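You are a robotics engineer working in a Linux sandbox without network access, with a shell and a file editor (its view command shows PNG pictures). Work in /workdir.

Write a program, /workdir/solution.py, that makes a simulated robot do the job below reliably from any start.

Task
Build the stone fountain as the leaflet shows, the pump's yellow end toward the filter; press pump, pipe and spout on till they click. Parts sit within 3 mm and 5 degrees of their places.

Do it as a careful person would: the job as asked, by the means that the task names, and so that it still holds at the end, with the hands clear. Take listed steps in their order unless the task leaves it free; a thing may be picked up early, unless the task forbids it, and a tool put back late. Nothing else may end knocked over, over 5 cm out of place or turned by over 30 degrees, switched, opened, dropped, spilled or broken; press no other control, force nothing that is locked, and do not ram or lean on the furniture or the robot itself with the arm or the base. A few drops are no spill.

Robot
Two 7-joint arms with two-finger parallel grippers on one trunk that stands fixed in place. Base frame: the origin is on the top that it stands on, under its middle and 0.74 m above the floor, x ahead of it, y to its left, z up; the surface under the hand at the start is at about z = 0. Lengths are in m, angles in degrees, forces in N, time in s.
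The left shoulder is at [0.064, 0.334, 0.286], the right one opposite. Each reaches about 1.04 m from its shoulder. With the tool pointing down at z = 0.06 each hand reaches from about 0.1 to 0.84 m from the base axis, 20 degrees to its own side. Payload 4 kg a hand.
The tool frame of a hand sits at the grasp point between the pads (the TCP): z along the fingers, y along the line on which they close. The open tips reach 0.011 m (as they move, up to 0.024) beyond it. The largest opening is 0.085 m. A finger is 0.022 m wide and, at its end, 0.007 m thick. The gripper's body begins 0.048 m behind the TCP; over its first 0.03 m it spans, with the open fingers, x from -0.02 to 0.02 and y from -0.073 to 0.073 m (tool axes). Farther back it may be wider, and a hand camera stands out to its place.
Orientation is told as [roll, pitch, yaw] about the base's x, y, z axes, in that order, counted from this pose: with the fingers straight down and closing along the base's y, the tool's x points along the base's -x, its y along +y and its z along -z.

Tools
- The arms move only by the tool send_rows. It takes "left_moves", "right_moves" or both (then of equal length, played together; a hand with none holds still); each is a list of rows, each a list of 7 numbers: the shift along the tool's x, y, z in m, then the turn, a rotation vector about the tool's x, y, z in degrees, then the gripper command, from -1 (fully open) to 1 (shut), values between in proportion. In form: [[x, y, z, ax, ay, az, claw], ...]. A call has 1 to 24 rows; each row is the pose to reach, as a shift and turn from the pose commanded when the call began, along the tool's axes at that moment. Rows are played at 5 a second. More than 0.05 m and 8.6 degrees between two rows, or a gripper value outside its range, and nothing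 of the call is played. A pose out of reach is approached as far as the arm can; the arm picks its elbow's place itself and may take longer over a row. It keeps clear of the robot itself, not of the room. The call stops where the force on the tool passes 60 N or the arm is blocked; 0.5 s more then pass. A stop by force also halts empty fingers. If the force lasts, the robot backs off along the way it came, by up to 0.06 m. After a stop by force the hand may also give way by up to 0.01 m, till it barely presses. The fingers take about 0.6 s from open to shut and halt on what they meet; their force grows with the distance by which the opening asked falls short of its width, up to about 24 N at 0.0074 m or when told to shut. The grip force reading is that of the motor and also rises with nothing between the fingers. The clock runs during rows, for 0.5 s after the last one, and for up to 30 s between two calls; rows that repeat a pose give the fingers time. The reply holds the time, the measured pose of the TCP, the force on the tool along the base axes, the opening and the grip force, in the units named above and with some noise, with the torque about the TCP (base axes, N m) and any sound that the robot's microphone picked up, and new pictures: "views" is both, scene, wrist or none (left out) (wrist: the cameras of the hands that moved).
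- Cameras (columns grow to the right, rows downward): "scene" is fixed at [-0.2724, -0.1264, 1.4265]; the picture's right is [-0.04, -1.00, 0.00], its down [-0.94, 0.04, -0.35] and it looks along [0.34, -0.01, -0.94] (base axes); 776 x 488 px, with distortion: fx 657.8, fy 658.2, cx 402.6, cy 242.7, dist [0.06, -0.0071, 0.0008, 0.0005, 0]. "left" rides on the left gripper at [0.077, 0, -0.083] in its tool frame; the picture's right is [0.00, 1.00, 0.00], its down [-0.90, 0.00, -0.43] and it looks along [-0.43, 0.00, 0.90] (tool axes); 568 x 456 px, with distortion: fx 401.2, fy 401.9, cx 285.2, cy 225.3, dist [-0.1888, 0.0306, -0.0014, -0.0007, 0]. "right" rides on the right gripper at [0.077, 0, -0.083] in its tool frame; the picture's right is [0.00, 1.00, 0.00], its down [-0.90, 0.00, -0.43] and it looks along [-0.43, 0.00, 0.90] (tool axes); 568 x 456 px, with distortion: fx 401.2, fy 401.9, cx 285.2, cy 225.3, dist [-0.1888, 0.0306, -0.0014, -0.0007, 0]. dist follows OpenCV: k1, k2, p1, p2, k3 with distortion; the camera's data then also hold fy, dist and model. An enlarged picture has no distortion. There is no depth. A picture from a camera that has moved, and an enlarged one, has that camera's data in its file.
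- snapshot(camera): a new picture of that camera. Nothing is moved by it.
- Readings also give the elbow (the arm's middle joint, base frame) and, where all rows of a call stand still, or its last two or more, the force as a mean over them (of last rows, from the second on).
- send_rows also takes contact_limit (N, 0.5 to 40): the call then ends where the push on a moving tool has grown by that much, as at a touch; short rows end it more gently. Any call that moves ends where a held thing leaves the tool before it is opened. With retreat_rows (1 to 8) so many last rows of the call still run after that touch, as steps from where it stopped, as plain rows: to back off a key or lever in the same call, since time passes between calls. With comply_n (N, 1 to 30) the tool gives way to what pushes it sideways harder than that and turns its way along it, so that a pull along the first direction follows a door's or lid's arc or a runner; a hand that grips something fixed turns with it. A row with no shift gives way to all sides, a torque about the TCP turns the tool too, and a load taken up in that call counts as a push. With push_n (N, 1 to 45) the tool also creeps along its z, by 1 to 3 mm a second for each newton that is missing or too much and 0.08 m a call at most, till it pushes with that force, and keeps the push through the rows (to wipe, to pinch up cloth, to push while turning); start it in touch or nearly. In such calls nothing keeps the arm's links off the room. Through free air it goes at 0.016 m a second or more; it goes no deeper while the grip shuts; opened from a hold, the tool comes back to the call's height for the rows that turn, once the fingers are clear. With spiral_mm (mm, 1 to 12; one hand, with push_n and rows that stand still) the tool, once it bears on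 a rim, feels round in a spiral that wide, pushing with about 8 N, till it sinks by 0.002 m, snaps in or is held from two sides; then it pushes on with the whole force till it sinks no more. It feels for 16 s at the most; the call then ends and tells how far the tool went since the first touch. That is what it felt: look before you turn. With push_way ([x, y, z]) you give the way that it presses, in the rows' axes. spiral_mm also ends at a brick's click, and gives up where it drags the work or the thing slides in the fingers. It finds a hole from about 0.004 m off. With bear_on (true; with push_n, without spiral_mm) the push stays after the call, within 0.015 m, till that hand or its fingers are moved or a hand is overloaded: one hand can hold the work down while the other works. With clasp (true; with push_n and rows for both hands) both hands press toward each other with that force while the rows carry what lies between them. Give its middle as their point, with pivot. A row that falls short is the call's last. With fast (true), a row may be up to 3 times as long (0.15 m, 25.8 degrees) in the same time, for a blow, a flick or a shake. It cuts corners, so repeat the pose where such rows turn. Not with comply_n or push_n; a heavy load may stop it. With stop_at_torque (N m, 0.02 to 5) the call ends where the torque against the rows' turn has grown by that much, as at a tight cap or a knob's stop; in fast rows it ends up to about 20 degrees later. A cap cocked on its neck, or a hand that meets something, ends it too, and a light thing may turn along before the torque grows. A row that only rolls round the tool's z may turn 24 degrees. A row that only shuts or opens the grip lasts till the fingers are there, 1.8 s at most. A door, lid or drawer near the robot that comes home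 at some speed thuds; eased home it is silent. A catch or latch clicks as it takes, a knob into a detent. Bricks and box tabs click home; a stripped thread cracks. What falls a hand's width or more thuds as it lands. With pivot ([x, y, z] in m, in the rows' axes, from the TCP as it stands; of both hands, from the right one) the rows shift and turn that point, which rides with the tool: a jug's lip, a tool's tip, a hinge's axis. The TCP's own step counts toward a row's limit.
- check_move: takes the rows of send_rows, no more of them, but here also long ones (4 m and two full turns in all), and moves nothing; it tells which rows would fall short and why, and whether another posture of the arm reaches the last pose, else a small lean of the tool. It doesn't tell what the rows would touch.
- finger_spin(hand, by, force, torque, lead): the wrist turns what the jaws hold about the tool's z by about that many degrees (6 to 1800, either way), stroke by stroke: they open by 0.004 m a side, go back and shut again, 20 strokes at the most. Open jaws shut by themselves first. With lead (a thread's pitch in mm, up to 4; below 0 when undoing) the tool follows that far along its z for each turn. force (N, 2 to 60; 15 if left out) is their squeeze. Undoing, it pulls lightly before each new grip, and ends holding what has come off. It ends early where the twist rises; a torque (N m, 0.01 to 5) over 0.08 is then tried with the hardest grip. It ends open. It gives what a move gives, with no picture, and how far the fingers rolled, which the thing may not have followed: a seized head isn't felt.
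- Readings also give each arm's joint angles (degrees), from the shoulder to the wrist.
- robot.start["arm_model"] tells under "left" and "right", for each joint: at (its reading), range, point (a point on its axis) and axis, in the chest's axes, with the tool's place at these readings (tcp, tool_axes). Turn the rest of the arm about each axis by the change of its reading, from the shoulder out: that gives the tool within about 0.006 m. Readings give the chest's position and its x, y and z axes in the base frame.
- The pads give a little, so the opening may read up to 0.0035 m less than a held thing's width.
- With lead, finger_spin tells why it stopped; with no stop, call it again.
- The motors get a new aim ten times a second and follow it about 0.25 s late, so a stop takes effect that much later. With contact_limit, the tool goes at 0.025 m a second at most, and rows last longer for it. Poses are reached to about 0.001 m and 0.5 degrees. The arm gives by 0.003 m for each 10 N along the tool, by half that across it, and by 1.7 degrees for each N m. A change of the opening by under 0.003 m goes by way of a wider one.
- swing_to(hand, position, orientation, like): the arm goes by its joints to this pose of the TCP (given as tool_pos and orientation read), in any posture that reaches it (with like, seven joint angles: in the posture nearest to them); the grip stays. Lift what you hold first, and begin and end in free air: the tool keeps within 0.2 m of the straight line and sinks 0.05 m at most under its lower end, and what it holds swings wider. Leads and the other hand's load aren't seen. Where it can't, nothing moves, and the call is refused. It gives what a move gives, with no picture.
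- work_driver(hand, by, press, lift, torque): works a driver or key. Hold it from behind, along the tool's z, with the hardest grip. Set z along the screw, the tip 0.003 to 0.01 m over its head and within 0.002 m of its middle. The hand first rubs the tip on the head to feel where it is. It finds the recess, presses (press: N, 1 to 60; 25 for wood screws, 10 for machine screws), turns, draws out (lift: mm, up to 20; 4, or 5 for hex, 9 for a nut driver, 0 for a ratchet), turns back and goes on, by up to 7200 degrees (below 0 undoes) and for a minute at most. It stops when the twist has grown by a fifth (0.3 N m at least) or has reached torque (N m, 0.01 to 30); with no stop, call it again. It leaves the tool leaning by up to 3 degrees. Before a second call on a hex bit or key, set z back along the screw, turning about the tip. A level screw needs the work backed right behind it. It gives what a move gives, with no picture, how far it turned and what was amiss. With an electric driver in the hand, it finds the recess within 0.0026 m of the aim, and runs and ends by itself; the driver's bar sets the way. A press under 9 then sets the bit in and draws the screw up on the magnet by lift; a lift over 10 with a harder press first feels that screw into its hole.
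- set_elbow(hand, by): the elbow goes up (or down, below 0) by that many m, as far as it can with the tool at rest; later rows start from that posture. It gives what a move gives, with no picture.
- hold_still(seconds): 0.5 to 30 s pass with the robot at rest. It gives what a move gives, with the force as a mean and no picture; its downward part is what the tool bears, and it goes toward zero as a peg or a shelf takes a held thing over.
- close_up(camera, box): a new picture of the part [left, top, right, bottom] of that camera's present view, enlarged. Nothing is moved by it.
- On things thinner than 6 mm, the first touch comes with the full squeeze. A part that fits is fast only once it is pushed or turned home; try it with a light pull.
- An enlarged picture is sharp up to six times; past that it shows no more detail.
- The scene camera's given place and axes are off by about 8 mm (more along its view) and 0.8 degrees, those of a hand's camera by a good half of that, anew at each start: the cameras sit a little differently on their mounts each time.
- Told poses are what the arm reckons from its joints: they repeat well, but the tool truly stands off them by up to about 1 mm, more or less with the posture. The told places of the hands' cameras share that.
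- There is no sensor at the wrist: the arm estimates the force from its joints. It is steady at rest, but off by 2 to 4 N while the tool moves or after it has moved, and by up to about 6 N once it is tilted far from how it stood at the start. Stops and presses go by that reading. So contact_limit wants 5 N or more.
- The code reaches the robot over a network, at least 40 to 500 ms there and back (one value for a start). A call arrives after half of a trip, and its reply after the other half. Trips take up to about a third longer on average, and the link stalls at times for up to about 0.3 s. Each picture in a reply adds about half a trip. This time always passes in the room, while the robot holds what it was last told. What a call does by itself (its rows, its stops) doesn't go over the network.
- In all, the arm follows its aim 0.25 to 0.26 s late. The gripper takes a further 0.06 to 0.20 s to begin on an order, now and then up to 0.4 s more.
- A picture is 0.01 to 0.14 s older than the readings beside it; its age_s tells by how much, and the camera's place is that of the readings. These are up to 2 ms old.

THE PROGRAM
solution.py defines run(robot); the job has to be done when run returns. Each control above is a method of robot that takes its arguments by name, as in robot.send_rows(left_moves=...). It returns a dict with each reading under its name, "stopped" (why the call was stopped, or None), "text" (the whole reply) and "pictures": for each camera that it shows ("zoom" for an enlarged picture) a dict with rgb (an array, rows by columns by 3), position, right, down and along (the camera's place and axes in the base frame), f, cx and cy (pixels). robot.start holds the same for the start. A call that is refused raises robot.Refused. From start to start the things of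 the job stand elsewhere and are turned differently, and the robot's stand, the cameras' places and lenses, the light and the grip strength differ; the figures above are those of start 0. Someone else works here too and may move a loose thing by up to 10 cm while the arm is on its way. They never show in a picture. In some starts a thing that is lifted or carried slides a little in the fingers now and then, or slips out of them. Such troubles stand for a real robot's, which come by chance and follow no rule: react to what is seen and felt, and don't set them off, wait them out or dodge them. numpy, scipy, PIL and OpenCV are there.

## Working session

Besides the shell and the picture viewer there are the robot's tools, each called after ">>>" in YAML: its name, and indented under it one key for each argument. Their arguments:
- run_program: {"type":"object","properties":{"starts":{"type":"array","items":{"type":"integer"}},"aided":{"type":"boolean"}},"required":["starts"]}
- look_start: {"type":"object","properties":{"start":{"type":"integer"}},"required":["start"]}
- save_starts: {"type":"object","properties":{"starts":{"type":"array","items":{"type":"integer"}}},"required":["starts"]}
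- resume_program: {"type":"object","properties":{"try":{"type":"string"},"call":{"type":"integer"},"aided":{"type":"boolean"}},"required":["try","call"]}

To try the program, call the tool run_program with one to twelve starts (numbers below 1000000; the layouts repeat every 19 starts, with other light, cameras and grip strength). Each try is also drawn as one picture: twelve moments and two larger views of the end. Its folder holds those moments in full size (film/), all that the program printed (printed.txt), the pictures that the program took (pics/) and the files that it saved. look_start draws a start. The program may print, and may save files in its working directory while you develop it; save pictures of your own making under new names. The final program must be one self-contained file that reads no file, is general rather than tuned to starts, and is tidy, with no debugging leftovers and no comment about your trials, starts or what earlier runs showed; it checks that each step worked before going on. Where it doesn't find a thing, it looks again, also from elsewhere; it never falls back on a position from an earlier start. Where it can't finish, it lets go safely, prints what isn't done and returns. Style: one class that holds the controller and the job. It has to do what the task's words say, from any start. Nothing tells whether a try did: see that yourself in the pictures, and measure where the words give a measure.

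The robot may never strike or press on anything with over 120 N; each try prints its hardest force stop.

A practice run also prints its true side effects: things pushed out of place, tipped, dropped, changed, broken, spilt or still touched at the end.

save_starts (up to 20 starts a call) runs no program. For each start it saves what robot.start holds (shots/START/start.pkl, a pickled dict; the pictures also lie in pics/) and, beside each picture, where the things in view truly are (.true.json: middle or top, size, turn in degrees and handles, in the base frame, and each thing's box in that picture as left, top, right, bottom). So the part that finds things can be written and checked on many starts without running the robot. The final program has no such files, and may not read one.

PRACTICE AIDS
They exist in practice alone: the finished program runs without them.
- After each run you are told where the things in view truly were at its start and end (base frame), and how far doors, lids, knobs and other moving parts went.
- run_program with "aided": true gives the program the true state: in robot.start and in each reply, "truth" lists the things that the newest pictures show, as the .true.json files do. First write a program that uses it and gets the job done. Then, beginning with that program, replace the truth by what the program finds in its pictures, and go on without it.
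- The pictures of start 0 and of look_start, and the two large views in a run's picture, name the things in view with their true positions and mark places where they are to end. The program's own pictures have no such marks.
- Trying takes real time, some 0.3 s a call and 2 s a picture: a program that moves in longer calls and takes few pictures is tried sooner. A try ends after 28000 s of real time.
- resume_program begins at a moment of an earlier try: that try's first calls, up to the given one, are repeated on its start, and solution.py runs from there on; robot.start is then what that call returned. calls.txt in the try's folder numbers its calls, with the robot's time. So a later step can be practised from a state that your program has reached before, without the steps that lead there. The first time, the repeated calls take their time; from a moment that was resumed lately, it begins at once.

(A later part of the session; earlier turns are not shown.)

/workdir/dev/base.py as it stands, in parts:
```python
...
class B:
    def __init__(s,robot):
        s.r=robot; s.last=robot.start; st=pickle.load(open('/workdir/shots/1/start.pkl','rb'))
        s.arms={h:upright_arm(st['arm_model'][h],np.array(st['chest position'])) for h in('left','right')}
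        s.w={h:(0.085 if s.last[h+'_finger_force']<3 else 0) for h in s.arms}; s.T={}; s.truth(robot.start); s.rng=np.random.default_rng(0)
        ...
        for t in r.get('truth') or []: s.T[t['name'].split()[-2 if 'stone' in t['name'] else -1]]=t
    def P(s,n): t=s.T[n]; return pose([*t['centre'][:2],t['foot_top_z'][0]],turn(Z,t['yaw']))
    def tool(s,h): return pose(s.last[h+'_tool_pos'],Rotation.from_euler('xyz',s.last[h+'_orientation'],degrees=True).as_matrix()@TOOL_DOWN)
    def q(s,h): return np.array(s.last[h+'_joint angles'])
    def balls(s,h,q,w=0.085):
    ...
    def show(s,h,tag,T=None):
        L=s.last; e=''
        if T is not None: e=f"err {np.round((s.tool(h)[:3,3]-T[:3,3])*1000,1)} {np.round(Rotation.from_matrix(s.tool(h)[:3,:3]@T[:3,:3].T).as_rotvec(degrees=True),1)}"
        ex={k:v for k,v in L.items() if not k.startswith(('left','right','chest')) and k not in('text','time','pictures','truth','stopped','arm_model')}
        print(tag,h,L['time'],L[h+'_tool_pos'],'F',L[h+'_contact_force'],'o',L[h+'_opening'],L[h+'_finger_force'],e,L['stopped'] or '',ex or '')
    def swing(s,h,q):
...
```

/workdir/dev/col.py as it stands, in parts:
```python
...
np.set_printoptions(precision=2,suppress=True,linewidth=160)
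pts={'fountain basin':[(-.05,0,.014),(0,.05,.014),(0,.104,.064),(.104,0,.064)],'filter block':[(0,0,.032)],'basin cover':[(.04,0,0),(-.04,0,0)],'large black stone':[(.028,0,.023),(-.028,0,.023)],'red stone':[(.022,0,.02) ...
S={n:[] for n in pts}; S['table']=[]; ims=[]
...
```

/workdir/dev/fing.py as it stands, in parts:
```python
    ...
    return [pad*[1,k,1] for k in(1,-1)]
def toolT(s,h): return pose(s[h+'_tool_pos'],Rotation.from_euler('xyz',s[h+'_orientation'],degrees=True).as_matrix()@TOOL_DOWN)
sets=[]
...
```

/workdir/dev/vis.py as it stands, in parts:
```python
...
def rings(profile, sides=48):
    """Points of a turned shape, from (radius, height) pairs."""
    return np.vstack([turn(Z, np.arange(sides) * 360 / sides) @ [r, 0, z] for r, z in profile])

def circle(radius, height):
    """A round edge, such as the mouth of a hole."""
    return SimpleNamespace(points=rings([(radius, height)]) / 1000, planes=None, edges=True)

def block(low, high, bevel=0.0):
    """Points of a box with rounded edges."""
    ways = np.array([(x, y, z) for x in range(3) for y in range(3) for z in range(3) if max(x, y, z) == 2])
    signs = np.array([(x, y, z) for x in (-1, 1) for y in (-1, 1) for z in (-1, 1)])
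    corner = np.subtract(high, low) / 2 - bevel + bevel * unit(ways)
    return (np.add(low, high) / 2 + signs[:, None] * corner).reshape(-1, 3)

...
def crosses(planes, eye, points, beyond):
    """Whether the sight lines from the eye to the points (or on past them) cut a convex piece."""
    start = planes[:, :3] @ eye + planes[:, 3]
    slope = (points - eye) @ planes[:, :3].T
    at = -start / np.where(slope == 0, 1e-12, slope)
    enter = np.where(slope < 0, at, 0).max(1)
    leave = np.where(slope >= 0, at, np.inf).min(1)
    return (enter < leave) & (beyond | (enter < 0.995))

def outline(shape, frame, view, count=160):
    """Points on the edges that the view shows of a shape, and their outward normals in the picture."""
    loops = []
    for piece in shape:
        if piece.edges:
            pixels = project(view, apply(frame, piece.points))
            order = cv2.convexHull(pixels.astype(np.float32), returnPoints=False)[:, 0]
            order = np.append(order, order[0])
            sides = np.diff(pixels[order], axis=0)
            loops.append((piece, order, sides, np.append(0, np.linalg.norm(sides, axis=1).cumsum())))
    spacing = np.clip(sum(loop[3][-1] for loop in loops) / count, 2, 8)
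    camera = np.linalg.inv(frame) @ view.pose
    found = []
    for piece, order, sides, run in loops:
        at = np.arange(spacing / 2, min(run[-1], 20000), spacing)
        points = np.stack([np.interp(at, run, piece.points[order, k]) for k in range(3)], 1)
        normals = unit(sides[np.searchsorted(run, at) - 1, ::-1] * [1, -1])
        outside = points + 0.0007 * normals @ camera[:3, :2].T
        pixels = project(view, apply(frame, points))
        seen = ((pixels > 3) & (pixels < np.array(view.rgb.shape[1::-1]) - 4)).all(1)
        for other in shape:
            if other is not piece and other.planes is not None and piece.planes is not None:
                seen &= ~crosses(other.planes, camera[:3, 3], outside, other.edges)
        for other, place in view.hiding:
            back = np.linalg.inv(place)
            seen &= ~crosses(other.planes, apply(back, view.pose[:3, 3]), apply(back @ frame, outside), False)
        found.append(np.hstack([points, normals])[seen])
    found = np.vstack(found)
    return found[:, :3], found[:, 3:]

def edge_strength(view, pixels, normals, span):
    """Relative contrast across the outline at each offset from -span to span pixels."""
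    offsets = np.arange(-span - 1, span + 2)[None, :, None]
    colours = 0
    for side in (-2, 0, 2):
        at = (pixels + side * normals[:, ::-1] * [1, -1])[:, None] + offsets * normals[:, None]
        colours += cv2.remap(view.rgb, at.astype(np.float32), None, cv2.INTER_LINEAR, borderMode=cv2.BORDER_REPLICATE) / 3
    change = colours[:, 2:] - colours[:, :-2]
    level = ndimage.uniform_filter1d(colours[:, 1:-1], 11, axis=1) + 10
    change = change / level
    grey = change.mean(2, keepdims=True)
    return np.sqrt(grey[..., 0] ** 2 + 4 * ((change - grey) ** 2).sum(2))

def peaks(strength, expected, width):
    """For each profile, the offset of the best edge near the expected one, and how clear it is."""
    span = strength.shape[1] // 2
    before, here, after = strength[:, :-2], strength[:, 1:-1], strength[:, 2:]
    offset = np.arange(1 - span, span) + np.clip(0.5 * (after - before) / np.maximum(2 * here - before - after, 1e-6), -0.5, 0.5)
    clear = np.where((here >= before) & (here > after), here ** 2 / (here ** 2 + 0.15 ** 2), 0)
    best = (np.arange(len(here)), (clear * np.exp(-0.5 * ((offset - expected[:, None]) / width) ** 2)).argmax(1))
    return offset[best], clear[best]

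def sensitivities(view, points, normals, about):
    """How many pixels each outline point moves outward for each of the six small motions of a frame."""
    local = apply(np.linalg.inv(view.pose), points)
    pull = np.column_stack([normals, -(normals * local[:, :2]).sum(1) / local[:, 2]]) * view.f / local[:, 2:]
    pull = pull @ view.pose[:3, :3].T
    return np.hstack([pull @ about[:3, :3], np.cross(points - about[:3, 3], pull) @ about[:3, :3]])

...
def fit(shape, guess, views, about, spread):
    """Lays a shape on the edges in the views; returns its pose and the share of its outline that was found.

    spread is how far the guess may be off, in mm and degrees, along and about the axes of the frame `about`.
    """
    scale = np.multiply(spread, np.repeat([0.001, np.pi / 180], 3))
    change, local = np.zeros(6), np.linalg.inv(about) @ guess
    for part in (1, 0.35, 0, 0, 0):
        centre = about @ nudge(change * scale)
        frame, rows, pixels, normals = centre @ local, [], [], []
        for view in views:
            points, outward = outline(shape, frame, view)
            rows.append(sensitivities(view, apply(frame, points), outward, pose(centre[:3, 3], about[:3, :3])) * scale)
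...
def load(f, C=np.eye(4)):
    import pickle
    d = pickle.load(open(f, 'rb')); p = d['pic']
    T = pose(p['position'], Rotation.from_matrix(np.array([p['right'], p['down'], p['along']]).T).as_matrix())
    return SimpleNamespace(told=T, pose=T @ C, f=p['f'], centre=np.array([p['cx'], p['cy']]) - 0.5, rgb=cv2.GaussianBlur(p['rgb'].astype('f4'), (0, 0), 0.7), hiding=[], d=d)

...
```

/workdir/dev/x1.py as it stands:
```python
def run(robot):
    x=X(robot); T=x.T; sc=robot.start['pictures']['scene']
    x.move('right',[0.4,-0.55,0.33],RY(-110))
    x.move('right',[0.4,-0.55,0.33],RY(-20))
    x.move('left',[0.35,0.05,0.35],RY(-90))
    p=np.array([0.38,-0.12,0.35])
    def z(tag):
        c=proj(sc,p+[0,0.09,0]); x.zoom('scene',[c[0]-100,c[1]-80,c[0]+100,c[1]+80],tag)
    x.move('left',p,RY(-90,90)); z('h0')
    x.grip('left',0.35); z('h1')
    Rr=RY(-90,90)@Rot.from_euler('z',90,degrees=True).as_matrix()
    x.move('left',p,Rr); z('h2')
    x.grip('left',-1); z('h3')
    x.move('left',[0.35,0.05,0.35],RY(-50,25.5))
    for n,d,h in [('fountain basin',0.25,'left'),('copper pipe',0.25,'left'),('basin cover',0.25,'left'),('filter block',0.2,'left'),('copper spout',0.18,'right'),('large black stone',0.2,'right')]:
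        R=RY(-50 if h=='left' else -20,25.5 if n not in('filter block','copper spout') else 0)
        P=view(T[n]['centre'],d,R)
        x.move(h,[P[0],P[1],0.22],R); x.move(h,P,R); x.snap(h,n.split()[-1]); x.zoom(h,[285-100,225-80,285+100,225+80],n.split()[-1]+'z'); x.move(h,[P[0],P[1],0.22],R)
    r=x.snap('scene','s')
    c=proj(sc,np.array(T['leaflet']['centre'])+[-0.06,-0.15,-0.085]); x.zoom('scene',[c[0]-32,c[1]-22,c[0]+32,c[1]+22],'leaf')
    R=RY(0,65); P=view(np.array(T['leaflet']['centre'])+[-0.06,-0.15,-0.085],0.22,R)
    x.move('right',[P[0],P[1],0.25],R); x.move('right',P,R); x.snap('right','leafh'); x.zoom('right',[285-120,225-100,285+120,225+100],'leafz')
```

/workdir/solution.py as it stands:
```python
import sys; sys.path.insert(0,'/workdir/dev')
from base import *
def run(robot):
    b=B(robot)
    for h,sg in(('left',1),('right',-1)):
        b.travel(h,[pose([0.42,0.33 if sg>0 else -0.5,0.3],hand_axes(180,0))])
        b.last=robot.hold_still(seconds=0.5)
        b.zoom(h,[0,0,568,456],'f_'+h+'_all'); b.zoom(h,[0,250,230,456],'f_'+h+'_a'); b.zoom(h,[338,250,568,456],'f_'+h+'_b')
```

View /workdir/pics/a.png

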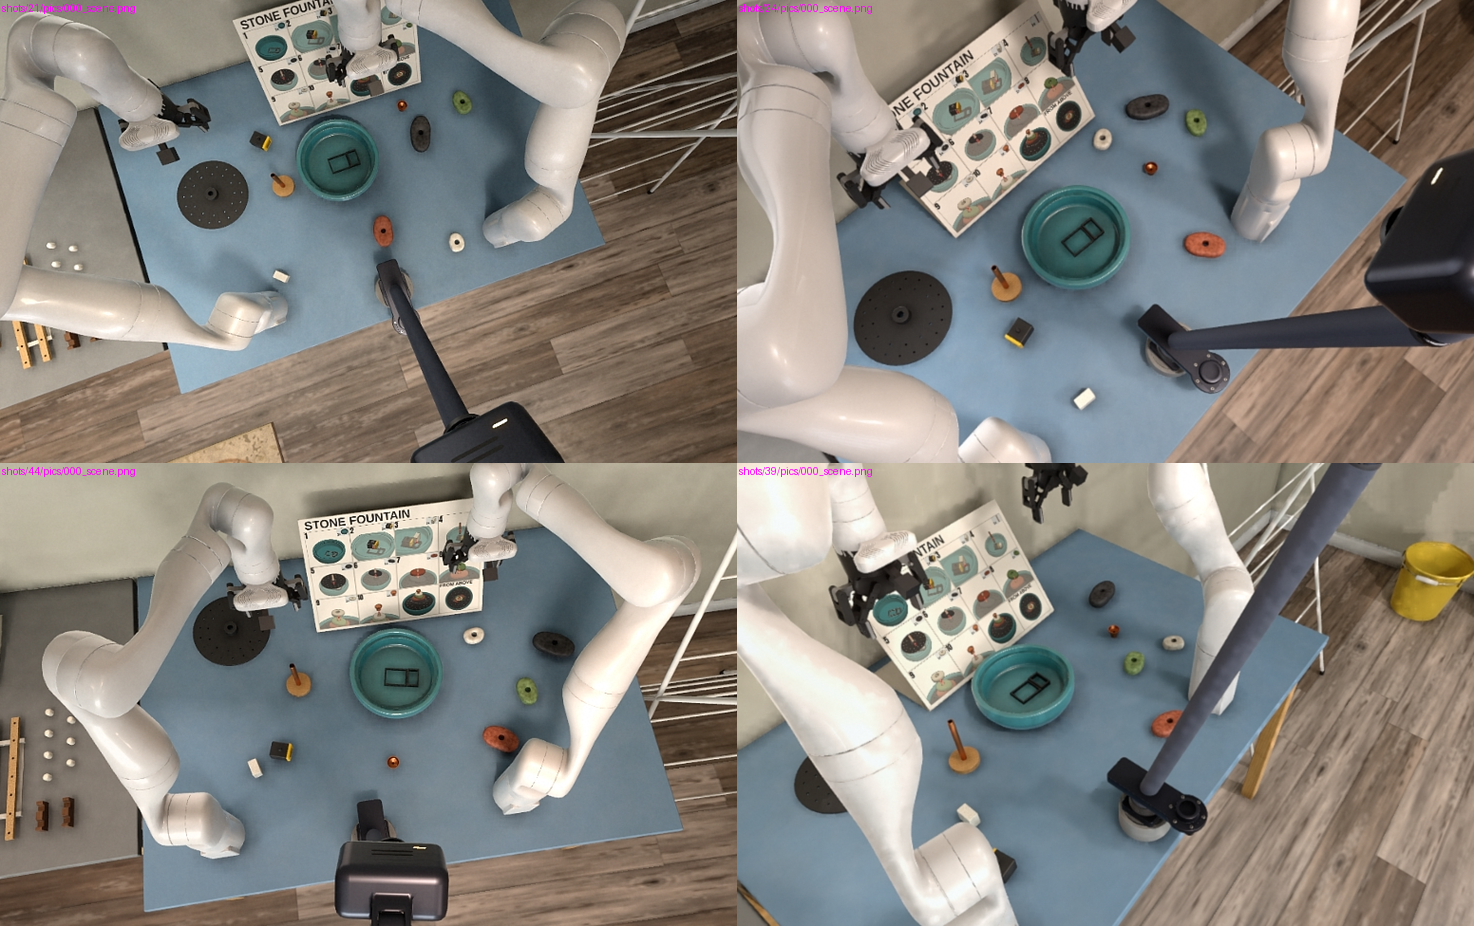

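```bash
cd /workdir && cat > /tmp/t.py <<'E'
import pickle,glob,numpy as np,cv2,json
ims=[]
for L in range(9):
  for s in (L,L+19,L+38):
    d=pickle.load(open(f'shots/{s}/start.pkl','rb')); p=d['pictures']['scene']
    K=np.array([[p['f'],0,p['cx']],[0,p['fy'],p['cy']],[0,0,1]]); rgb=cv2.undistort(p['rgb'],K,p['dist']).astype('f4')
    l=np.log(cv2.GaussianBlur(rgb,(0,0),1)+8); u=l[...,0]-l[...,1]; v=l[...,2]-l[...,1]; m=cv2.morphologyEx(((v-u>0.2)&(v>0.04)).astype('u1'),cv2.MORPH_OPEN,np.ones((5,5)))
    R=np.array([p['right'],p['down'],p['along']]).T; yy,xx=np.nonzero(m); r=np.c_[(xx-p['cx'])/p['f'],(yy-p['cy'])/p['f'],np.ones(len(xx))]@R.T; P=p['position']-r*p['position'][2]/r[:,2:]
    T={t['name']:t for t in json.load(open(f'shots/{s}/pics/000_scene.true.json'))}
    print(s,np.round(np.percentile(P[:,0],[.3,99.7]),2),np.round(np.percentile(P[:,1],[.3,99.7]),2),T['leaflet']['centre'][:2],T['fountain basin']['centre'][:2],min(t['centre'][1] for t in T.values()),d['right_elbow'][1])
    if s in(2,21,40,6,25,44): ims.append(rgb.astype('u1'))
cv2.imwrite('pics/a.png',cv2.resize(np.vstack([np.hstack(ims[:3]),np.hstack(ims[3:])]),None,fx=.64,fy=.64,interpolation=cv2.INTER_AREA)[...,::-1])
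E
python3 /tmp/t.py
```

```text
Traceback (most recent call last):
  File "/tmp/t.py", line 9, in <module>
    T={t['name']:t for t in json.load(open(f'shots/{s}/pics/000_scene.true.json'))}
       ~^^^^^^^^
TypeError: string indices must be integers, not 'str'
```

View /workdir/runs/006_start4/film.png

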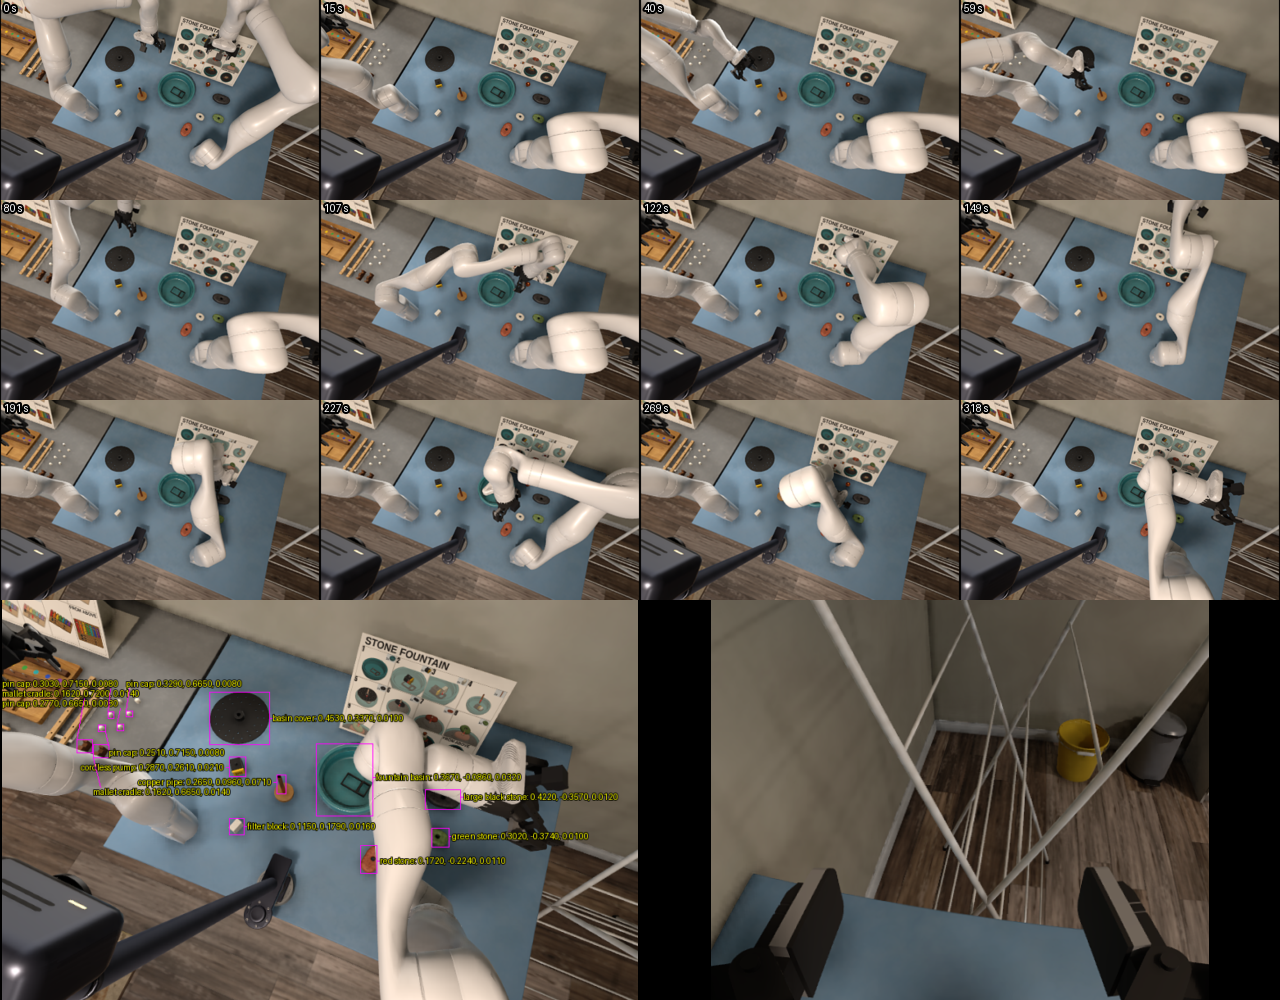

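```bash
cd /workdir && sed -i "s/for t in json.load(open(f'shots\/{s}\/pics\/000_scene.true.json'))}/for t in json.load(open(f'shots\/{s}\/pics\/000_scene.true.json'))['things']}/" /tmp/t.py && python3 /tmp/t.py
```

```text
0 [-0.17  0.63] [-0.79  0.4 ] [0.498, -0.189] [0.26, -0.185] -0.602 -0.402
19 [-0.16  0.65] [-0.78  0.54] [0.498, -0.189] [0.26, -0.185] -0.602 -0.412
38 [0.05 0.63] [-0.73  0.41] [0.498, -0.189] [0.26, -0.185] -0.602 -0.2769
1 [-0.23  0.72] [-0.68  0.51] [0.626, -0.128] [0.386, -0.081] -0.465 -0.465
20 [-0.3   0.76] [-0.68  0.49] [0.626, -0.128] [0.386, -0.081] -0.465 -0.204
39 [-0.05  0.76] [-0.67  0.51] [0.626, -0.128] [0.386, -0.081] -0.465 -0.215
2 [0.1  0.73] [-0.55  0.6 ] [0.627, -0.058] [0.375, 0.03] -0.354 -0.2569
21 [-0.06  0.74] [-0.56  0.64] [0.627, -0.058] [0.375, 0.03] -0.354 -0.28
40 [-0.07  0.74] [-0.58  0.61] [0.627, -0.058] [0.375, 0.03] -0.354 -0.249
3 [-0.09  0.75] [-0.75  0.42] [0.621, -0.24] [0.347, -0.19] -0.532 -0.4001
22 [-0.05  0.74] [-0.76  0.41] [0.621, -0.24] [0.347, -0.19] -0.532 -0.2979
41 [-0.07  0.73] [-0.8   0.37] [0.621, -0.24] [0.347, -0.19] -0.532 -0.335
4 [-0.06  0.73] [-0.66  0.53] [0.63, -0.191] [0.367, -0.086] -0.374 -0.4349
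23 [-0.05  0.75] [-0.68  0.51] [0.63, -0.191] [0.367, -0.086] -0.374 -0.431Traceback (most recent call last):
  File "/tmp/t.py", line 10, in <module>
    print(s,np.round(np.percentile(P[:,0],[.3,99.7]),2),np.round(np.percentile(P[:,1],[.3,99.7]),2),T['leaflet']['centre'][:2],T['fountain basin']['centre'][:2],min(t['centre'][1] for t in T.values()),d['right_elbow'][1])
                     ~~~~~~~~~~~~~^^^^^^^^^^^^^^^^^^
    return _quantile_unchecked(
        a, q, axis, out, overwrite_input, method, keepdims, weights)
    return _ureduce(a,
                    func=_quantile_ureduce_func,
    ...<5 lines>...
                    overwrite_input=overwrite_input,
                    method=method)
    r = func(a, **kwargs)
    result = _quantile(arr,
                       quantiles=q,
    ...<2 lines>...
                       out=out,
                       weights=wgt)
    slices_having_nans = np.isnan(arr[-1, ...])
                                  ~~~^^^^^^^^^
IndexError: index -1 is out of bounds for axis 0 with size 0
```

```bash
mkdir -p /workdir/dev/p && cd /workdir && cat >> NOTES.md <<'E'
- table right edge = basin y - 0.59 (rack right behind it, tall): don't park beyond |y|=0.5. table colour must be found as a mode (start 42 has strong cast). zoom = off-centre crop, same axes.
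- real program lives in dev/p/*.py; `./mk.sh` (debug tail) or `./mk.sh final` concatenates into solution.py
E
cat > dev/p/1_geometry.py <<'E'
"""Builds the stone fountain: pump, filter, pipe, cover, four stones and spout, in the leaflet's order.

Things are found by their colour and measured by laying their shapes on the edges in the pictures.
Each part and its seat are measured with the camera of the hand that fits it.
Poses are 4 x 4 matrices in metres, shapes are written in millimetres, angles in degrees.
"""
from itertools import product
from types import SimpleNamespace

import cv2
import numpy as np
from numpy.linalg import inv, norm
from scipy import ndimage
from scipy.spatial import ConvexHull
from scipy.spatial.transform import Rotation

X, Y, Z = np.eye(3)
TOOL_DOWN = np.diag([-1.0, 1.0, -1.0])


# Poses

def turn(axis, degrees):
    """Rotation matrices about one axis, for one angle or an array of angles."""
    k = np.cross(np.eye(3), axis)
    a = np.radians(np.asarray(degrees, float))[..., None, None]
    return np.eye(3) + np.sin(a) * k + (1 - np.cos(a)) * (k @ k)


def pose(place=(0, 0, 0), axes=np.eye(3)):
    result = np.eye(4)
    result[:3, :3], result[:3, 3] = axes, place
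    return result


def up(height):
    return pose(height * Z)


def nudge(change):
    """The pose for a shift (three numbers) and a rotation vector (three numbers, radians)."""
    return pose(change[:3], Rotation.from_rotvec(change[3:]).as_matrix())


def apply(frame, points):
    """Points moved by one pose, or by each of a stack of poses."""
    shift = frame[..., None, :3, 3] if frame.ndim > 2 else frame[:3, 3]
    return np.asarray(points, float) @ np.swapaxes(frame[..., :3, :3], -1, -2) + shift


def unit(vectors):
    return vectors / np.maximum(norm(vectors, axis=-1, keepdims=True), 1e-12)


def apart(first, second):
    """Distance and angle between poses."""
    cosine = ((first[..., :3, :3] * second[..., :3, :3]).sum((-1, -2)) - 1) / 2
    return norm(first[..., :3, 3] - second[..., :3, 3], axis=-1), np.degrees(np.arccos(np.clip(cosine, -1, 1)))


def tilt(frame):
    return np.degrees(np.arccos(np.clip(frame[..., 2, 2], -1, 1)))


E
cat > dev/p/2_things.py <<'E'
# Shapes: lists of convex pieces

def solid(points, edges=True):
    """A convex piece that is in the way of hands and sight; with edges, its outline is looked for."""
    hull = ConvexHull(np.asarray(points, float) / 1000)
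    return SimpleNamespace(points=hull.points[hull.vertices], planes=np.unique(hull.equations.round(6), axis=0), edges=edges)


def contour(points):
    """A mere outline that is seen from above, such as the mouth of a hole."""
    return SimpleNamespace(points=np.asarray(points, float) / 1000, planes=None, edges=True)


def rings(*profile, sides=48):
    """Points of a turned shape, from (radius, height) pairs."""
    return np.vstack([turn(Z, np.arange(sides) * 360 / sides) @ [radius, 0, height] for radius, height in profile])


def block(low, high, bevel=0.0):
    """Points of a box with rounded edges."""
    ways = np.array([way for way in product(range(3), repeat=3) if max(way) == 2])
    corner = np.subtract(high, low) / 2 - bevel + bevel * unit(ways)
    return (np.add(low, high) / 2 + np.array(list(product((-1, 1), repeat=3)))[:, None] * corner).reshape(-1, 3)


def basin_shape():
    shape = [contour(rings((108, 30), (110, 55), (110, 60.4), (107.9, 64), sides=72)), solid(rings((100, 0), (100, 13.5)), False)]
    section = np.array([(88, 0, 14), (103, 0, 14), (111, 0, 64), (96, 0, 64)])
    for angle in range(0, 360, 20):
        shape.append(solid(np.vstack([section @ turn(Z, angle), section @ turn(Z, angle + 20)]), False))
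    for near, far, top in ((-26.8, 26.8, 22), (27.9, 55.3, 26)):
        walls = (near, -21.8, near + 3, 21.8), (far - 3, -21.8, far, 21.8), (near, -21.8, far, -18.8), (near, 18.8, far, 21.8)
        shape += [solid(block((x0, y0, 14), (x1, y1, top))) for x0, y0, x1, y1 in walls]
    return shape


def cover_shape():
    holes = np.vstack([rings((58, 4), sides=12), rings((78, 4), sides=18)])
    return [solid(rings((96, 0), (96, 4), sides=96)), solid(rings((16, 4), (16, 19)), False), contour(rings((16, 19))),
            contour(rings((6.7, 19)))] + [contour(hole + rings((2, 0), sides=16)) for hole in holes]


def stone_shape(half_length, half_width, height, bevel, waves):
    """A bevelled oval with a hole; waves gives the cosine and sine terms of its uneven radius, in per cent."""
    angles = np.radians(np.arange(0, 360, 7.5))
    radius = 1 + sum(c * np.cos(k * angles) + s * np.sin(k * angles) for k, (c, s) in enumerate(waves, 1)) / 100
    edge = rings((1, 0)) * radius[:, None] * [half_length, half_width, 0]
    levels = (0.88, 0), (1, bevel), (1, height - bevel), (0.88, height)
    return [solid(np.vstack([edge * scale + z * Z for scale, z in levels])), contour(rings((6.9, height - 0.5)))]


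# Colours: ranges of log(red / green), log(blue / green) and log(green), counted from the table's own

TABLE = (-0.12, -0.045, -1.1), (0.07, 0.09, 0.5)
TEAL = (-0.6, -0.3, -1.5), (0.03, -0.045, 0.8)
DARK = (0.1, -0.45, -3.0), (0.45, -0.04, -0.1)
PALE = (0.12, -0.42, -0.25), (0.45, -0.1, 2.0)
RED = (0.5, -0.8, -1.8), (1.4, -0.25, 0.5)
GREEN = (-0.15, -1.1, -1.2), (0.3, -0.36, 0.8)
COPPER = (0.38, -1.5, -2.5), (1.6, -0.25, 1.2)
WOOD = (0.33, -1.1, -1.0), (0.75, -0.42, 0.8)
YELLOW = (0.15, -2.5, -1.5), (0.8, -0.45, 1.0)


def thing(shape, *colours, alike=1, **more):
    """A thing with its foot at the origin; it looks the same in `alike` turns about its upright axis."""
    points = np.vstack([piece.points for piece in shape])
    solids = [piece.points for piece in shape if piece.planes is not None]
    random = np.random.default_rng(0)
    sizes = np.array([ConvexHull(corners).area for corners in solids])
    inside = np.array([random.dirichlet([0.4] * 3) @ random.choice(solids[k], 3)
                       for k in random.choice(len(solids), 90, p=sizes / sizes.sum())])
    return SimpleNamespace(shape=shape, colours=colours, alike=alike, hull=points[ConvexHull(points).vertices],
                           inside=inside, **more)


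def part(shape, *colours, onto, seat, entry, hold, width, sink, leans, yaw=0, alike=1, clicks=False):
    """A thing that is built in.

    It ends at `seat`, turned by `yaw`, in the frame of the thing `onto`, and is guided over the last `entry` mm.
    The fingers close along its y at the point `hold`, where it is `width` wide, and reach `sink` further down.
    `leans` are the least, the best and the greatest lean of the hand that puts it in.
    """
    return thing(shape, *colours, alike=alike, onto=onto, seat=pose(np.divide(seat, 1000), turn(Z, yaw)), entry=entry / 1000,
                 hold=np.divide(hold, 1000), width=width / 1000, sink=sink / 1000, leans=leans, clicks=clicks)


PARTS = {
    'pump': part([solid(block((-23, -18, 0), (20, 18, 31), 3)), solid(block((18, -18, 0), (23, 18, 31), 2.4)),
                  solid(rings((4.5, 30), (4.5, 40), (3.5, 41), sides=24))], DARK, YELLOW,
                 onto='basin', seat=(0, 0, 14), entry=8, hold=(0, 0, 22), width=36, sink=11, leans=(5, 22, 40), clicks=True),
    'filter': part([solid(block((-10, -18, 0), (10, 18, 32), 1.5))], PALE, alike=2,
                   onto='basin', seat=(41.6, 0, 14), entry=12, hold=(0, 0, 25), width=36, sink=10, leans=(5, 22, 40)),
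    'pipe': part([solid(rings((6, 0), (6, 119))), contour(rings((4.8, 119)))], COPPER, alike=24,
                 onto='pump', seat=(0, 0, 31), entry=10, hold=(0, 0, 107), width=12, sink=13, leans=(5, 15, 30), clicks=True),
    'cover': part(cover_shape(), DARK, alike=6,
                  onto='pipe', seat=(0, 0, 7), entry=112, hold=(0, 0, 14), width=32, sink=8, leans=(29, 36, 46)),
    'black stone': part(stone_shape(53.05, 28.9, 23, 6.9, [(-0.64, -2.3), (0, -0.29), (-0.44, -1.48), (-2.33, 0.1), (1.06, 0.59)]),
                        DARK, onto='pipe', seat=(0, 0, 26), entry=93, hold=(4, 0, 12), width=56.6, sink=9, leans=(29, 36, 46)),
    'red stone': part(stone_shape(43.7, 26.55, 21.3, 5.5, [(0.23, -0.66), (0, 0.35), (0.03, -1.79), (-2.49, -0.12), (-0.71, 1.49)]),
                      RED, yaw=25, onto='pipe', seat=(0, 0, 49), entry=70, hold=(0, 0, 11), width=52, sink=8, leans=(20, 30, 46)),
    'green stone': part(stone_shape(34.55, 23.75, 19.7, 5.1, [(0.53, -1.01), (0, 0.13), (2.92, -0.13), (-2.21, 0), (0.29, -0.29)]),
                        GREEN, yaw=-20, onto='pipe', seat=(0, 0, 70.3), entry=48.7, hold=(-3, 0, 11), width=46.6, sink=8,
                        leans=(5, 25, 46)),
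    'white stone': part(stone_shape(26.55, 20.3, 18, 5.2, [(0.13, 0.37), (0, 0.14), (1.77, 2.11), (-2.32, 0), (0.83, -0.2)]),
                        PALE, yaw=10, onto='pipe', seat=(0, 0, 90), entry=29, hold=(0, 0, 10), width=39.7, sink=7, leans=(5, 25, 46)),
    'spout': part([solid(rings((8.5, 0), (8.5, 15))), solid(rings((8.5, 13), (13.3, 17.2), (14.5, 23.2))), contour(rings((13, 23.2)))],
                  COPPER, alike=24, onto='pipe', seat=(0, 0, 109), entry=10, hold=(0, 0, 21), width=29, sink=11, leans=(5, 15, 40),
                  clicks=True),
}
BOARD = np.array([(-210, -96, 0), (210, -96, 0), (210, 57, 265), (-210, 57, 265)])
THINGS = {
    'basin': thing(basin_shape(), TEAL),
    'stand': thing([solid(rings((30, 0), (30, 12))), solid(rings((4.5, 12), (4.5, 30)), False)], WOOD, alike=24),
    **PARTS,
    'leaflet': thing([contour(BOARD), solid(np.vstack([BOARD, BOARD * [1, 0, 1] + 97 * Y]), False)]),
    'wall': thing([solid(block((0, -1500, 0), (300, 1500, 1500)), False)]),
    'side': thing([solid(block((-100, -500, 0), (1000, 0, 1000)), False)]),
    'unseen': thing([solid(block((150, -900, 0), (900, 900, 200)), False), solid(block((480, -900, 0), (900, 900, 265)), False)]),
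    'mast': thing([solid(block((-120, -45, 0), (85, 45, 100)), False), solid(block((-300, -40, 0), (20, 40, 800)), False),
                   solid(block((-300, -120, 650), (-30, 120, 900)), False)]),
}


def clearance(shape, centres, radii):
    """How far balls are from a shape, up to 0.05 m."""
    result, radii = np.full(centres.shape[:-1], 0.05), np.broadcast_to(radii, centres.shape[:-1])
    solids = [piece for piece in shape if piece.planes is not None]
    corners = np.vstack([piece.points for piece in solids])
    near = np.maximum(corners.min(0) - centres, centres - corners.max(0)).max(-1) < radii + 0.05
    centres = centres[near]
    distance = np.min([(centres @ piece.planes[:, :3].T + piece.planes[:, 3]).max(1) for piece in solids], 0)
    result[near] = np.minimum(distance - radii[near], 0.05)
    return result


E
cat > dev/p/3_arms.py <<'E'
# Arms and hands

OPEN = 0.085
# Balls round an upright arm: link, height above the table, radius.
ARM_BALLS = [(0, 0.03, 0.05), (0, 0.1, 0.05), (0, 0.18, 0.058), (1, 0.286, 0.08), (1, 0.4, 0.06), (1, 0.5, 0.052),
             (2, 0.6, 0.06), (3, 0.706, 0.08), (3, 0.82, 0.055), (4, 0.915, 0.045), (5, 1.021, 0.068), (5, 1.1, 0.048)]


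def tip_reach(width):
    """How far the finger tips reach beyond the tool's point at this opening."""
    return np.sqrt(0.0572 ** 2 - (width / 2 - 0.0059) ** 2) - 0.0329


def hand_balls(width):
    """Balls (x, y, z, radius) round the fingers, the gripper's body and its cameras, in the tool's frame."""
    tip, half = 1000 * tip_reach(width), 500 * width
    finger = (-7, 3.5, 4, 4), (7, 3.5, 4, 4), (-4, 6.5, 14, 7.5), (4, 6.5, 14, 7.5), (0, 10, 32, 14), (0, 15, 50, 18)
    balls = [(x, side * (half + y), tip - z, radius) for side in (-1, 1) for x, y, z, radius in finger]
    balls += [(0, y, -75, 18) for y in (-55, 55)] + [(0, y, -69, 21) for y in (-22, 0, 22)]
    balls += [(0, 0, -115, 40), (0, 0, -160, 43), (82, 0, -95, 20), (60, 0, -115, 12), (55, -28, -155, 24), (55, 28, -155, 24)]
    return np.array(balls) / 1000


def finger_shape(width):
    tip, half = 1000 * tip_reach(width), 500 * width
    finger = [block((-12, half, tip - 40), (12, half + 14, tip + 1)), block((-18, half + 2, tip - 75), (18, half + 32, tip - 26))]
    return [solid(points * [1, side, 1], False) for points in finger for side in (-1, 1)]


def hand_axes(heading, lean=0.0):
    """Tool axes with the camera's side toward the heading and the fingers leaning that way."""
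    return turn(Z, heading + 180) @ TOOL_DOWN @ turn(Y, lean)


def link_frames(arm, joints):
    """How each of the seven links has moved from the upright posture: (postures, 7, 4, 4)."""
    joints = np.atleast_2d(joints)
    frames, frame = [], np.eye(4)
    for k in range(7):
        step = np.tile(np.eye(4), (len(joints), 1, 1))
        step[:, :3, :3] = turn(arm.axes[k], joints[:, k])
        step[:, :3, 3] = arm.points[k] - step[:, :3, :3] @ arm.points[k]
        frame = frame @ step
        frames.append(frame)
    return np.stack(frames, 1)


def tool_poses(arm, joints):
    return link_frames(arm, joints)[:, 6] @ arm.tool


def upright_arm(model, chest):
    """The joints' axes and the tool's pose with all joints at zero."""
    arm = SimpleNamespace(axes=unit(np.array(model['axis'])), points=np.add(model['point'], chest), limits=np.array(model['range']))
    frames = link_frames(arm, -np.array(model['at']))[0]
    arm.tool = frames[6] @ pose(np.add(model['tcp'], chest), Rotation.from_matrix(np.transpose(model['tool_axes'])).as_matrix())
    arm.axes = np.einsum('kij,kj->ki', frames[:, :3, :3], arm.axes)
    arm.points = np.array([apply(frame, point) for frame, point in zip(frames, arm.points)])
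    return arm


def joint_room(arm, joints):
    return np.minimum(joints - arm.limits[:, 0], arm.limits[:, 1] - joints).min(-1)


def follow(arm, joints, targets, rounds=4):
    """Least joint motion onto the target poses; returns the joints and whether each got there."""
    joints = np.array(joints, float)
    for _ in range(rounds + 1):
        frames = link_frames(arm, joints)
        tool = frames[:, 6] @ arm.tool
        twist = Rotation.from_matrix(targets[..., :3, :3] @ np.swapaxes(tool[:, :3, :3], 1, 2)).as_rotvec()
        miss = np.hstack([targets[..., :3, 3] - tool[:, :3, 3], 0.3 * twist])
        axes = np.einsum('nkij,kj->nki', frames[..., :3, :3], arm.axes)
        points = np.einsum('nkij,kj->nki', frames[..., :3, :3], arm.points) + frames[..., :3, 3]
        rates = np.concatenate([np.cross(axes, tool[:, None, :3, 3] - points), 0.3 * axes], 2)
        step = rates @ np.linalg.solve(np.swapaxes(rates, 1, 2) @ rates + 1e-4 * np.eye(6), miss[..., None])
        joints += np.clip(np.degrees(step[..., 0]), -12, 12)
    return joints, norm(miss, axis=1) < 0.001


def postures(arm, targets, swivels=(-50, -25, 0, 25, 50)):
    """Postures inside the joint ranges for many tool poses: (index of the pose, joints)."""
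    index = np.repeat(np.arange(len(targets)), len(swivels))
    swivel = np.radians(np.tile(swivels, len(targets)))[:, None]
    upper, fore = arm.points[3, 2] - arm.points[1, 2], arm.points[5, 2] - arm.points[3, 2]
    shoulder = np.append(arm.points[0, :2], arm.points[1, 2])
    reach = apply(targets[index], [[0, 0, arm.points[5, 2] - arm.tool[2, 3]]])[:, 0] - shoulder
    far = norm(reach, axis=1, keepdims=True)
    along = (upper ** 2 - fore ** 2 + far ** 2) / (2 * far)
    side = unit(np.cross(Z, reach))
    outward = np.cross(unit(reach), side) * np.cos(swivel) + side * np.sin(swivel)
    elbow = unit(reach) * along + outward * np.sqrt(np.maximum(upper ** 2 - along ** 2, 0))
    axes, angles = np.eye(3), []
    for direction in (elbow, reach - elbow, targets[index, :3, 2]):
        local = np.einsum('...ji,...j->...i', axes, unit(direction))
        angles += [np.degrees(np.arctan2(local[:, 1], local[:, 0])), np.degrees(np.arccos(np.clip(local[:, 2], -1, 1)))]
        axes = axes @ turn(Z, angles[-2]) @ turn(Y, angles[-1])
    rest = np.swapaxes(axes, 1, 2) @ targets[index, :3, :3] @ arm.tool[:3, :3].T
    joints = np.stack(angles + [np.degrees(np.arctan2(rest[:, 1, 0], rest[:, 0, 0]))], 1)
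    joints = np.vstack([joints, joints * [1, 1, 1, 1, 1, -1, 1] + [0, 0, 0, 0, 180, 0, 180]])
    joints = np.vstack([joints, joints * [1, -1, 1, 1, 1, 1, 1] + [180, 0, 180, 0, 0, 0, 0]])
    joints = ((joints + 180) % 360 - 180) * np.sign(arm.axes.sum(1))
    keep = np.tile(np.abs(along[:, 0]) < upper - 0.002, 4) & (joint_room(arm, joints) > 2) & (np.abs(joints[:, 2]) < 130)
    index, joints = np.tile(index, 4)[keep], joints[keep]
    if len(index):
        joints, there = follow(arm, joints, targets[index], 3)
        index, joints = index[there], joints[there]
    return index, joints


E
cat > dev/p/4_pictures.py <<'E'
# Pictures

def camera_pose(picture):
    axes = np.transpose([picture['right'], picture['down'], picture['along']])
    return pose(picture['position'], Rotation.from_matrix(axes).as_matrix())


def project(view, points):
    local = apply(inv(view.pose), points)
    return local[..., :2] / np.maximum(local[..., 2:], 1e-3) * view.f + view.centre


def ground(view, pixels, height):
    """Where the sight lines through these pixels come down to a height."""
    rays = np.column_stack([(pixels - view.centre) / view.f, np.ones(len(pixels))]) @ view.pose[:3, :3].T
    return view.pose[:3, 3] + rays * ((height - view.pose[2, 3]) / np.minimum(rays[:, 2], -0.05))[:, None]


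def crosses(planes, eye, points, beyond=False):
    """Whether the sight lines from the eye to the points (or on past them) cut a convex piece."""
    slope = (points - eye) @ planes[:, :3].T
    at = -(planes[:, :3] @ eye + planes[:, 3]) / np.where(slope == 0, 1e-12, slope)
    enter = np.where(slope < 0, at, 0).max(1)
    leave = np.where(slope >= 0, at, np.inf).min(1)
    return (enter < leave) & (beyond | (enter < 0.995))


def passes(eye, points, centres, radii):
    """For each point and ball, whether the sight line from the eye to the point cuts the ball."""
    rays = points - eye
    share = np.clip(rays @ (centres - eye).T / (rays ** 2).sum(1, keepdims=True), 0, 1)
    return norm(eye + share[..., None] * rays[:, None] - centres, axis=2) < radii


def visible(view, points, own=None):
    """Which points are in the picture and hidden neither by the arms nor by another shape than their own."""
    pixels, eye = project(view, points), view.pose[:3, 3]
    seen = ((pixels > 3) & (pixels < np.array(view.rgb.shape[1::-1]) - 4)).all(1) & ~passes(eye, points, *view.balls).any(1)
    for shape, frame in view.hiding:
        if shape is not own:
            corners = apply(frame, np.vstack([piece.points for piece in shape]))
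            middle = corners.mean(0, keepdims=True)
            near = seen & passes(eye, points, middle, norm(corners - middle, axis=1).max())[:, 0]
            if near.any():
                lines = apply(inv(frame), eye), apply(inv(frame), points[near])
                seen[near] = ~np.any([crosses(piece.planes, *lines) for piece in shape if piece.planes is not None], 0)
    return seen


def at_points(view, image, points):
    columns, rows = np.rint(project(view, points)).astype(int).T
    return image[rows.clip(0, image.shape[0] - 1), columns.clip(0, image.shape[1] - 1)]


def coloured(view, *colours):
    return np.any([cv2.inRange(view.tint, low, high) for low, high in colours], 0)


def outline(shape, frame, view, count=200):
    """Points on the edges that the view shows of a shape, and their outward normals in the picture."""
    loops = []
    for number, piece in enumerate(shape):
        if piece.edges:
            pixels = project(view, apply(frame, piece.points))
            order = cv2.convexHull(pixels.astype(np.float32), returnPoints=False)[:, 0]
            order = np.append(order, order[0])
            sides = np.diff(pixels[order], axis=0)
            loops.append((number, piece.points[order], sides, np.append(0, norm(sides, axis=1).cumsum())))
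    spacing = np.clip(sum(run[-1] for *_, run in loops) / count, 2, 6)
    found = []
    for number, corners, sides, run in loops:
        at = np.arange(spacing / 2, min(run[-1], 20000), spacing)
        found.append(np.column_stack([*(np.interp(at, run, values) for values in corners.T),
                                      unit(sides[np.searchsorted(run, at) - 1, ::-1] * [1, -1]), np.full(len(at), number)]))
    points, normals, owner = np.hsplit(np.vstack(found), [3, 5])
    owner, camera = owner[:, 0].astype(int), inv(frame) @ view.pose
    outside = points + 0.0007 * normals @ camera[:3, :2].T
    bare = np.array([piece.planes is None for piece in shape])[owner]
    seen = visible(view, apply(frame, outside), shape) & ~(bare & (points[:, 2] > camera[2, 3]))
    for number, piece in enumerate(shape):
        test = seen & ~bare & (owner != number)
        if piece.planes is not None and test.any():
            seen[test] = ~crosses(piece.planes, camera[:3, 3], outside[test], piece.edges)
    return apply(frame, points[seen]), normals[seen]


def edge_strength(view, pixels, normals, span):
    """Relative contrast across the outline at each offset from -span to span pixels."""
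    offsets = np.arange(-span - 1, span + 2)[None, :, None]
    colours = 0
    for side in (-2, 0, 2):
        at = (pixels + side * normals[:, ::-1] * [1, -1])[:, None] + offsets * normals[:, None]
        colours += cv2.remap(view.rgb, at.astype(np.float32), None, cv2.INTER_LINEAR, borderMode=cv2.BORDER_REPLICATE) / 3
    change = (colours[:, 2:] - colours[:, :-2]) / (ndimage.uniform_filter1d(colours[:, 1:-1], 11, axis=1) + 10)
    grey = change.mean(2, keepdims=True)
    return np.sqrt(grey[..., 0] ** 2 + 4 * ((change - grey) ** 2).sum(2))


def peaks(strength, expected, width):
    """For each profile, the offset of the best edge near the expected one, and how clear it is."""
    span = strength.shape[1] // 2
    before, here, after = strength[:, :-2], strength[:, 1:-1], strength[:, 2:]
    offset = np.arange(1 - span, span) + np.clip(0.5 * (after - before) / np.maximum(2 * here - before - after, 1e-6), -0.5, 0.5)
    clear = np.where((here >= before) & (here > after), here ** 2 / (here ** 2 + 0.15 ** 2), 0)
    best = np.arange(len(here)), (clear * np.exp(-0.5 * ((offset - expected[:, None]) / width) ** 2)).argmax(1)
    return offset[best], clear[best]


def sensitivities(view, points, normals, about):
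    """How many pixels each outline point moves outward for each of the six small motions of a frame."""
    local = apply(inv(view.pose), points)
    pull = np.column_stack([normals, -(normals * local[:, :2]).sum(1) / local[:, 2]]) * view.f / local[:, 2:]
    pull = pull @ view.pose[:3, :3].T
    return np.hstack([pull @ about[:3, :3], np.cross(points - about[:3, 3], pull) @ about[:3, :3]])


def coarse_fit(rates, strength, change, width):
    """The motion that lays most of the outline on edges, by ever finer random samples."""
    random = np.random.default_rng(0)
    span, normal = strength.shape[1] // 2, rates.T @ rates / len(rates)
    clear = strength ** 2 / (strength ** 2 + 0.15 ** 2) * (strength == ndimage.maximum_filter1d(strength, 3, axis=1))
    best = change[None]
    while True:
        scatter = np.linalg.cholesky(inv(3 * normal / width ** 2 + np.eye(6)))
        samples = np.vstack([best, random.choice(best, 1200) + 1.3 * random.normal(size=(1200, 6)) @ scatter.T])
        blur = max(width / 3, 1.2)
        near = np.max([ndimage.maximum_filter1d(clear, 2 * round(k * blur) + 1, axis=1) * np.exp(-k * k / 2)
                       for k in (0, 0.5, 1, 1.5, 2)], 0)
        at = np.rint((samples - change) @ rates.T).astype(int) + span
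        score = np.pad(near, ((0, 0), (1, 1)))[np.arange(len(rates)), np.clip(at + 1, 0, 2 * span + 2)].mean(1)
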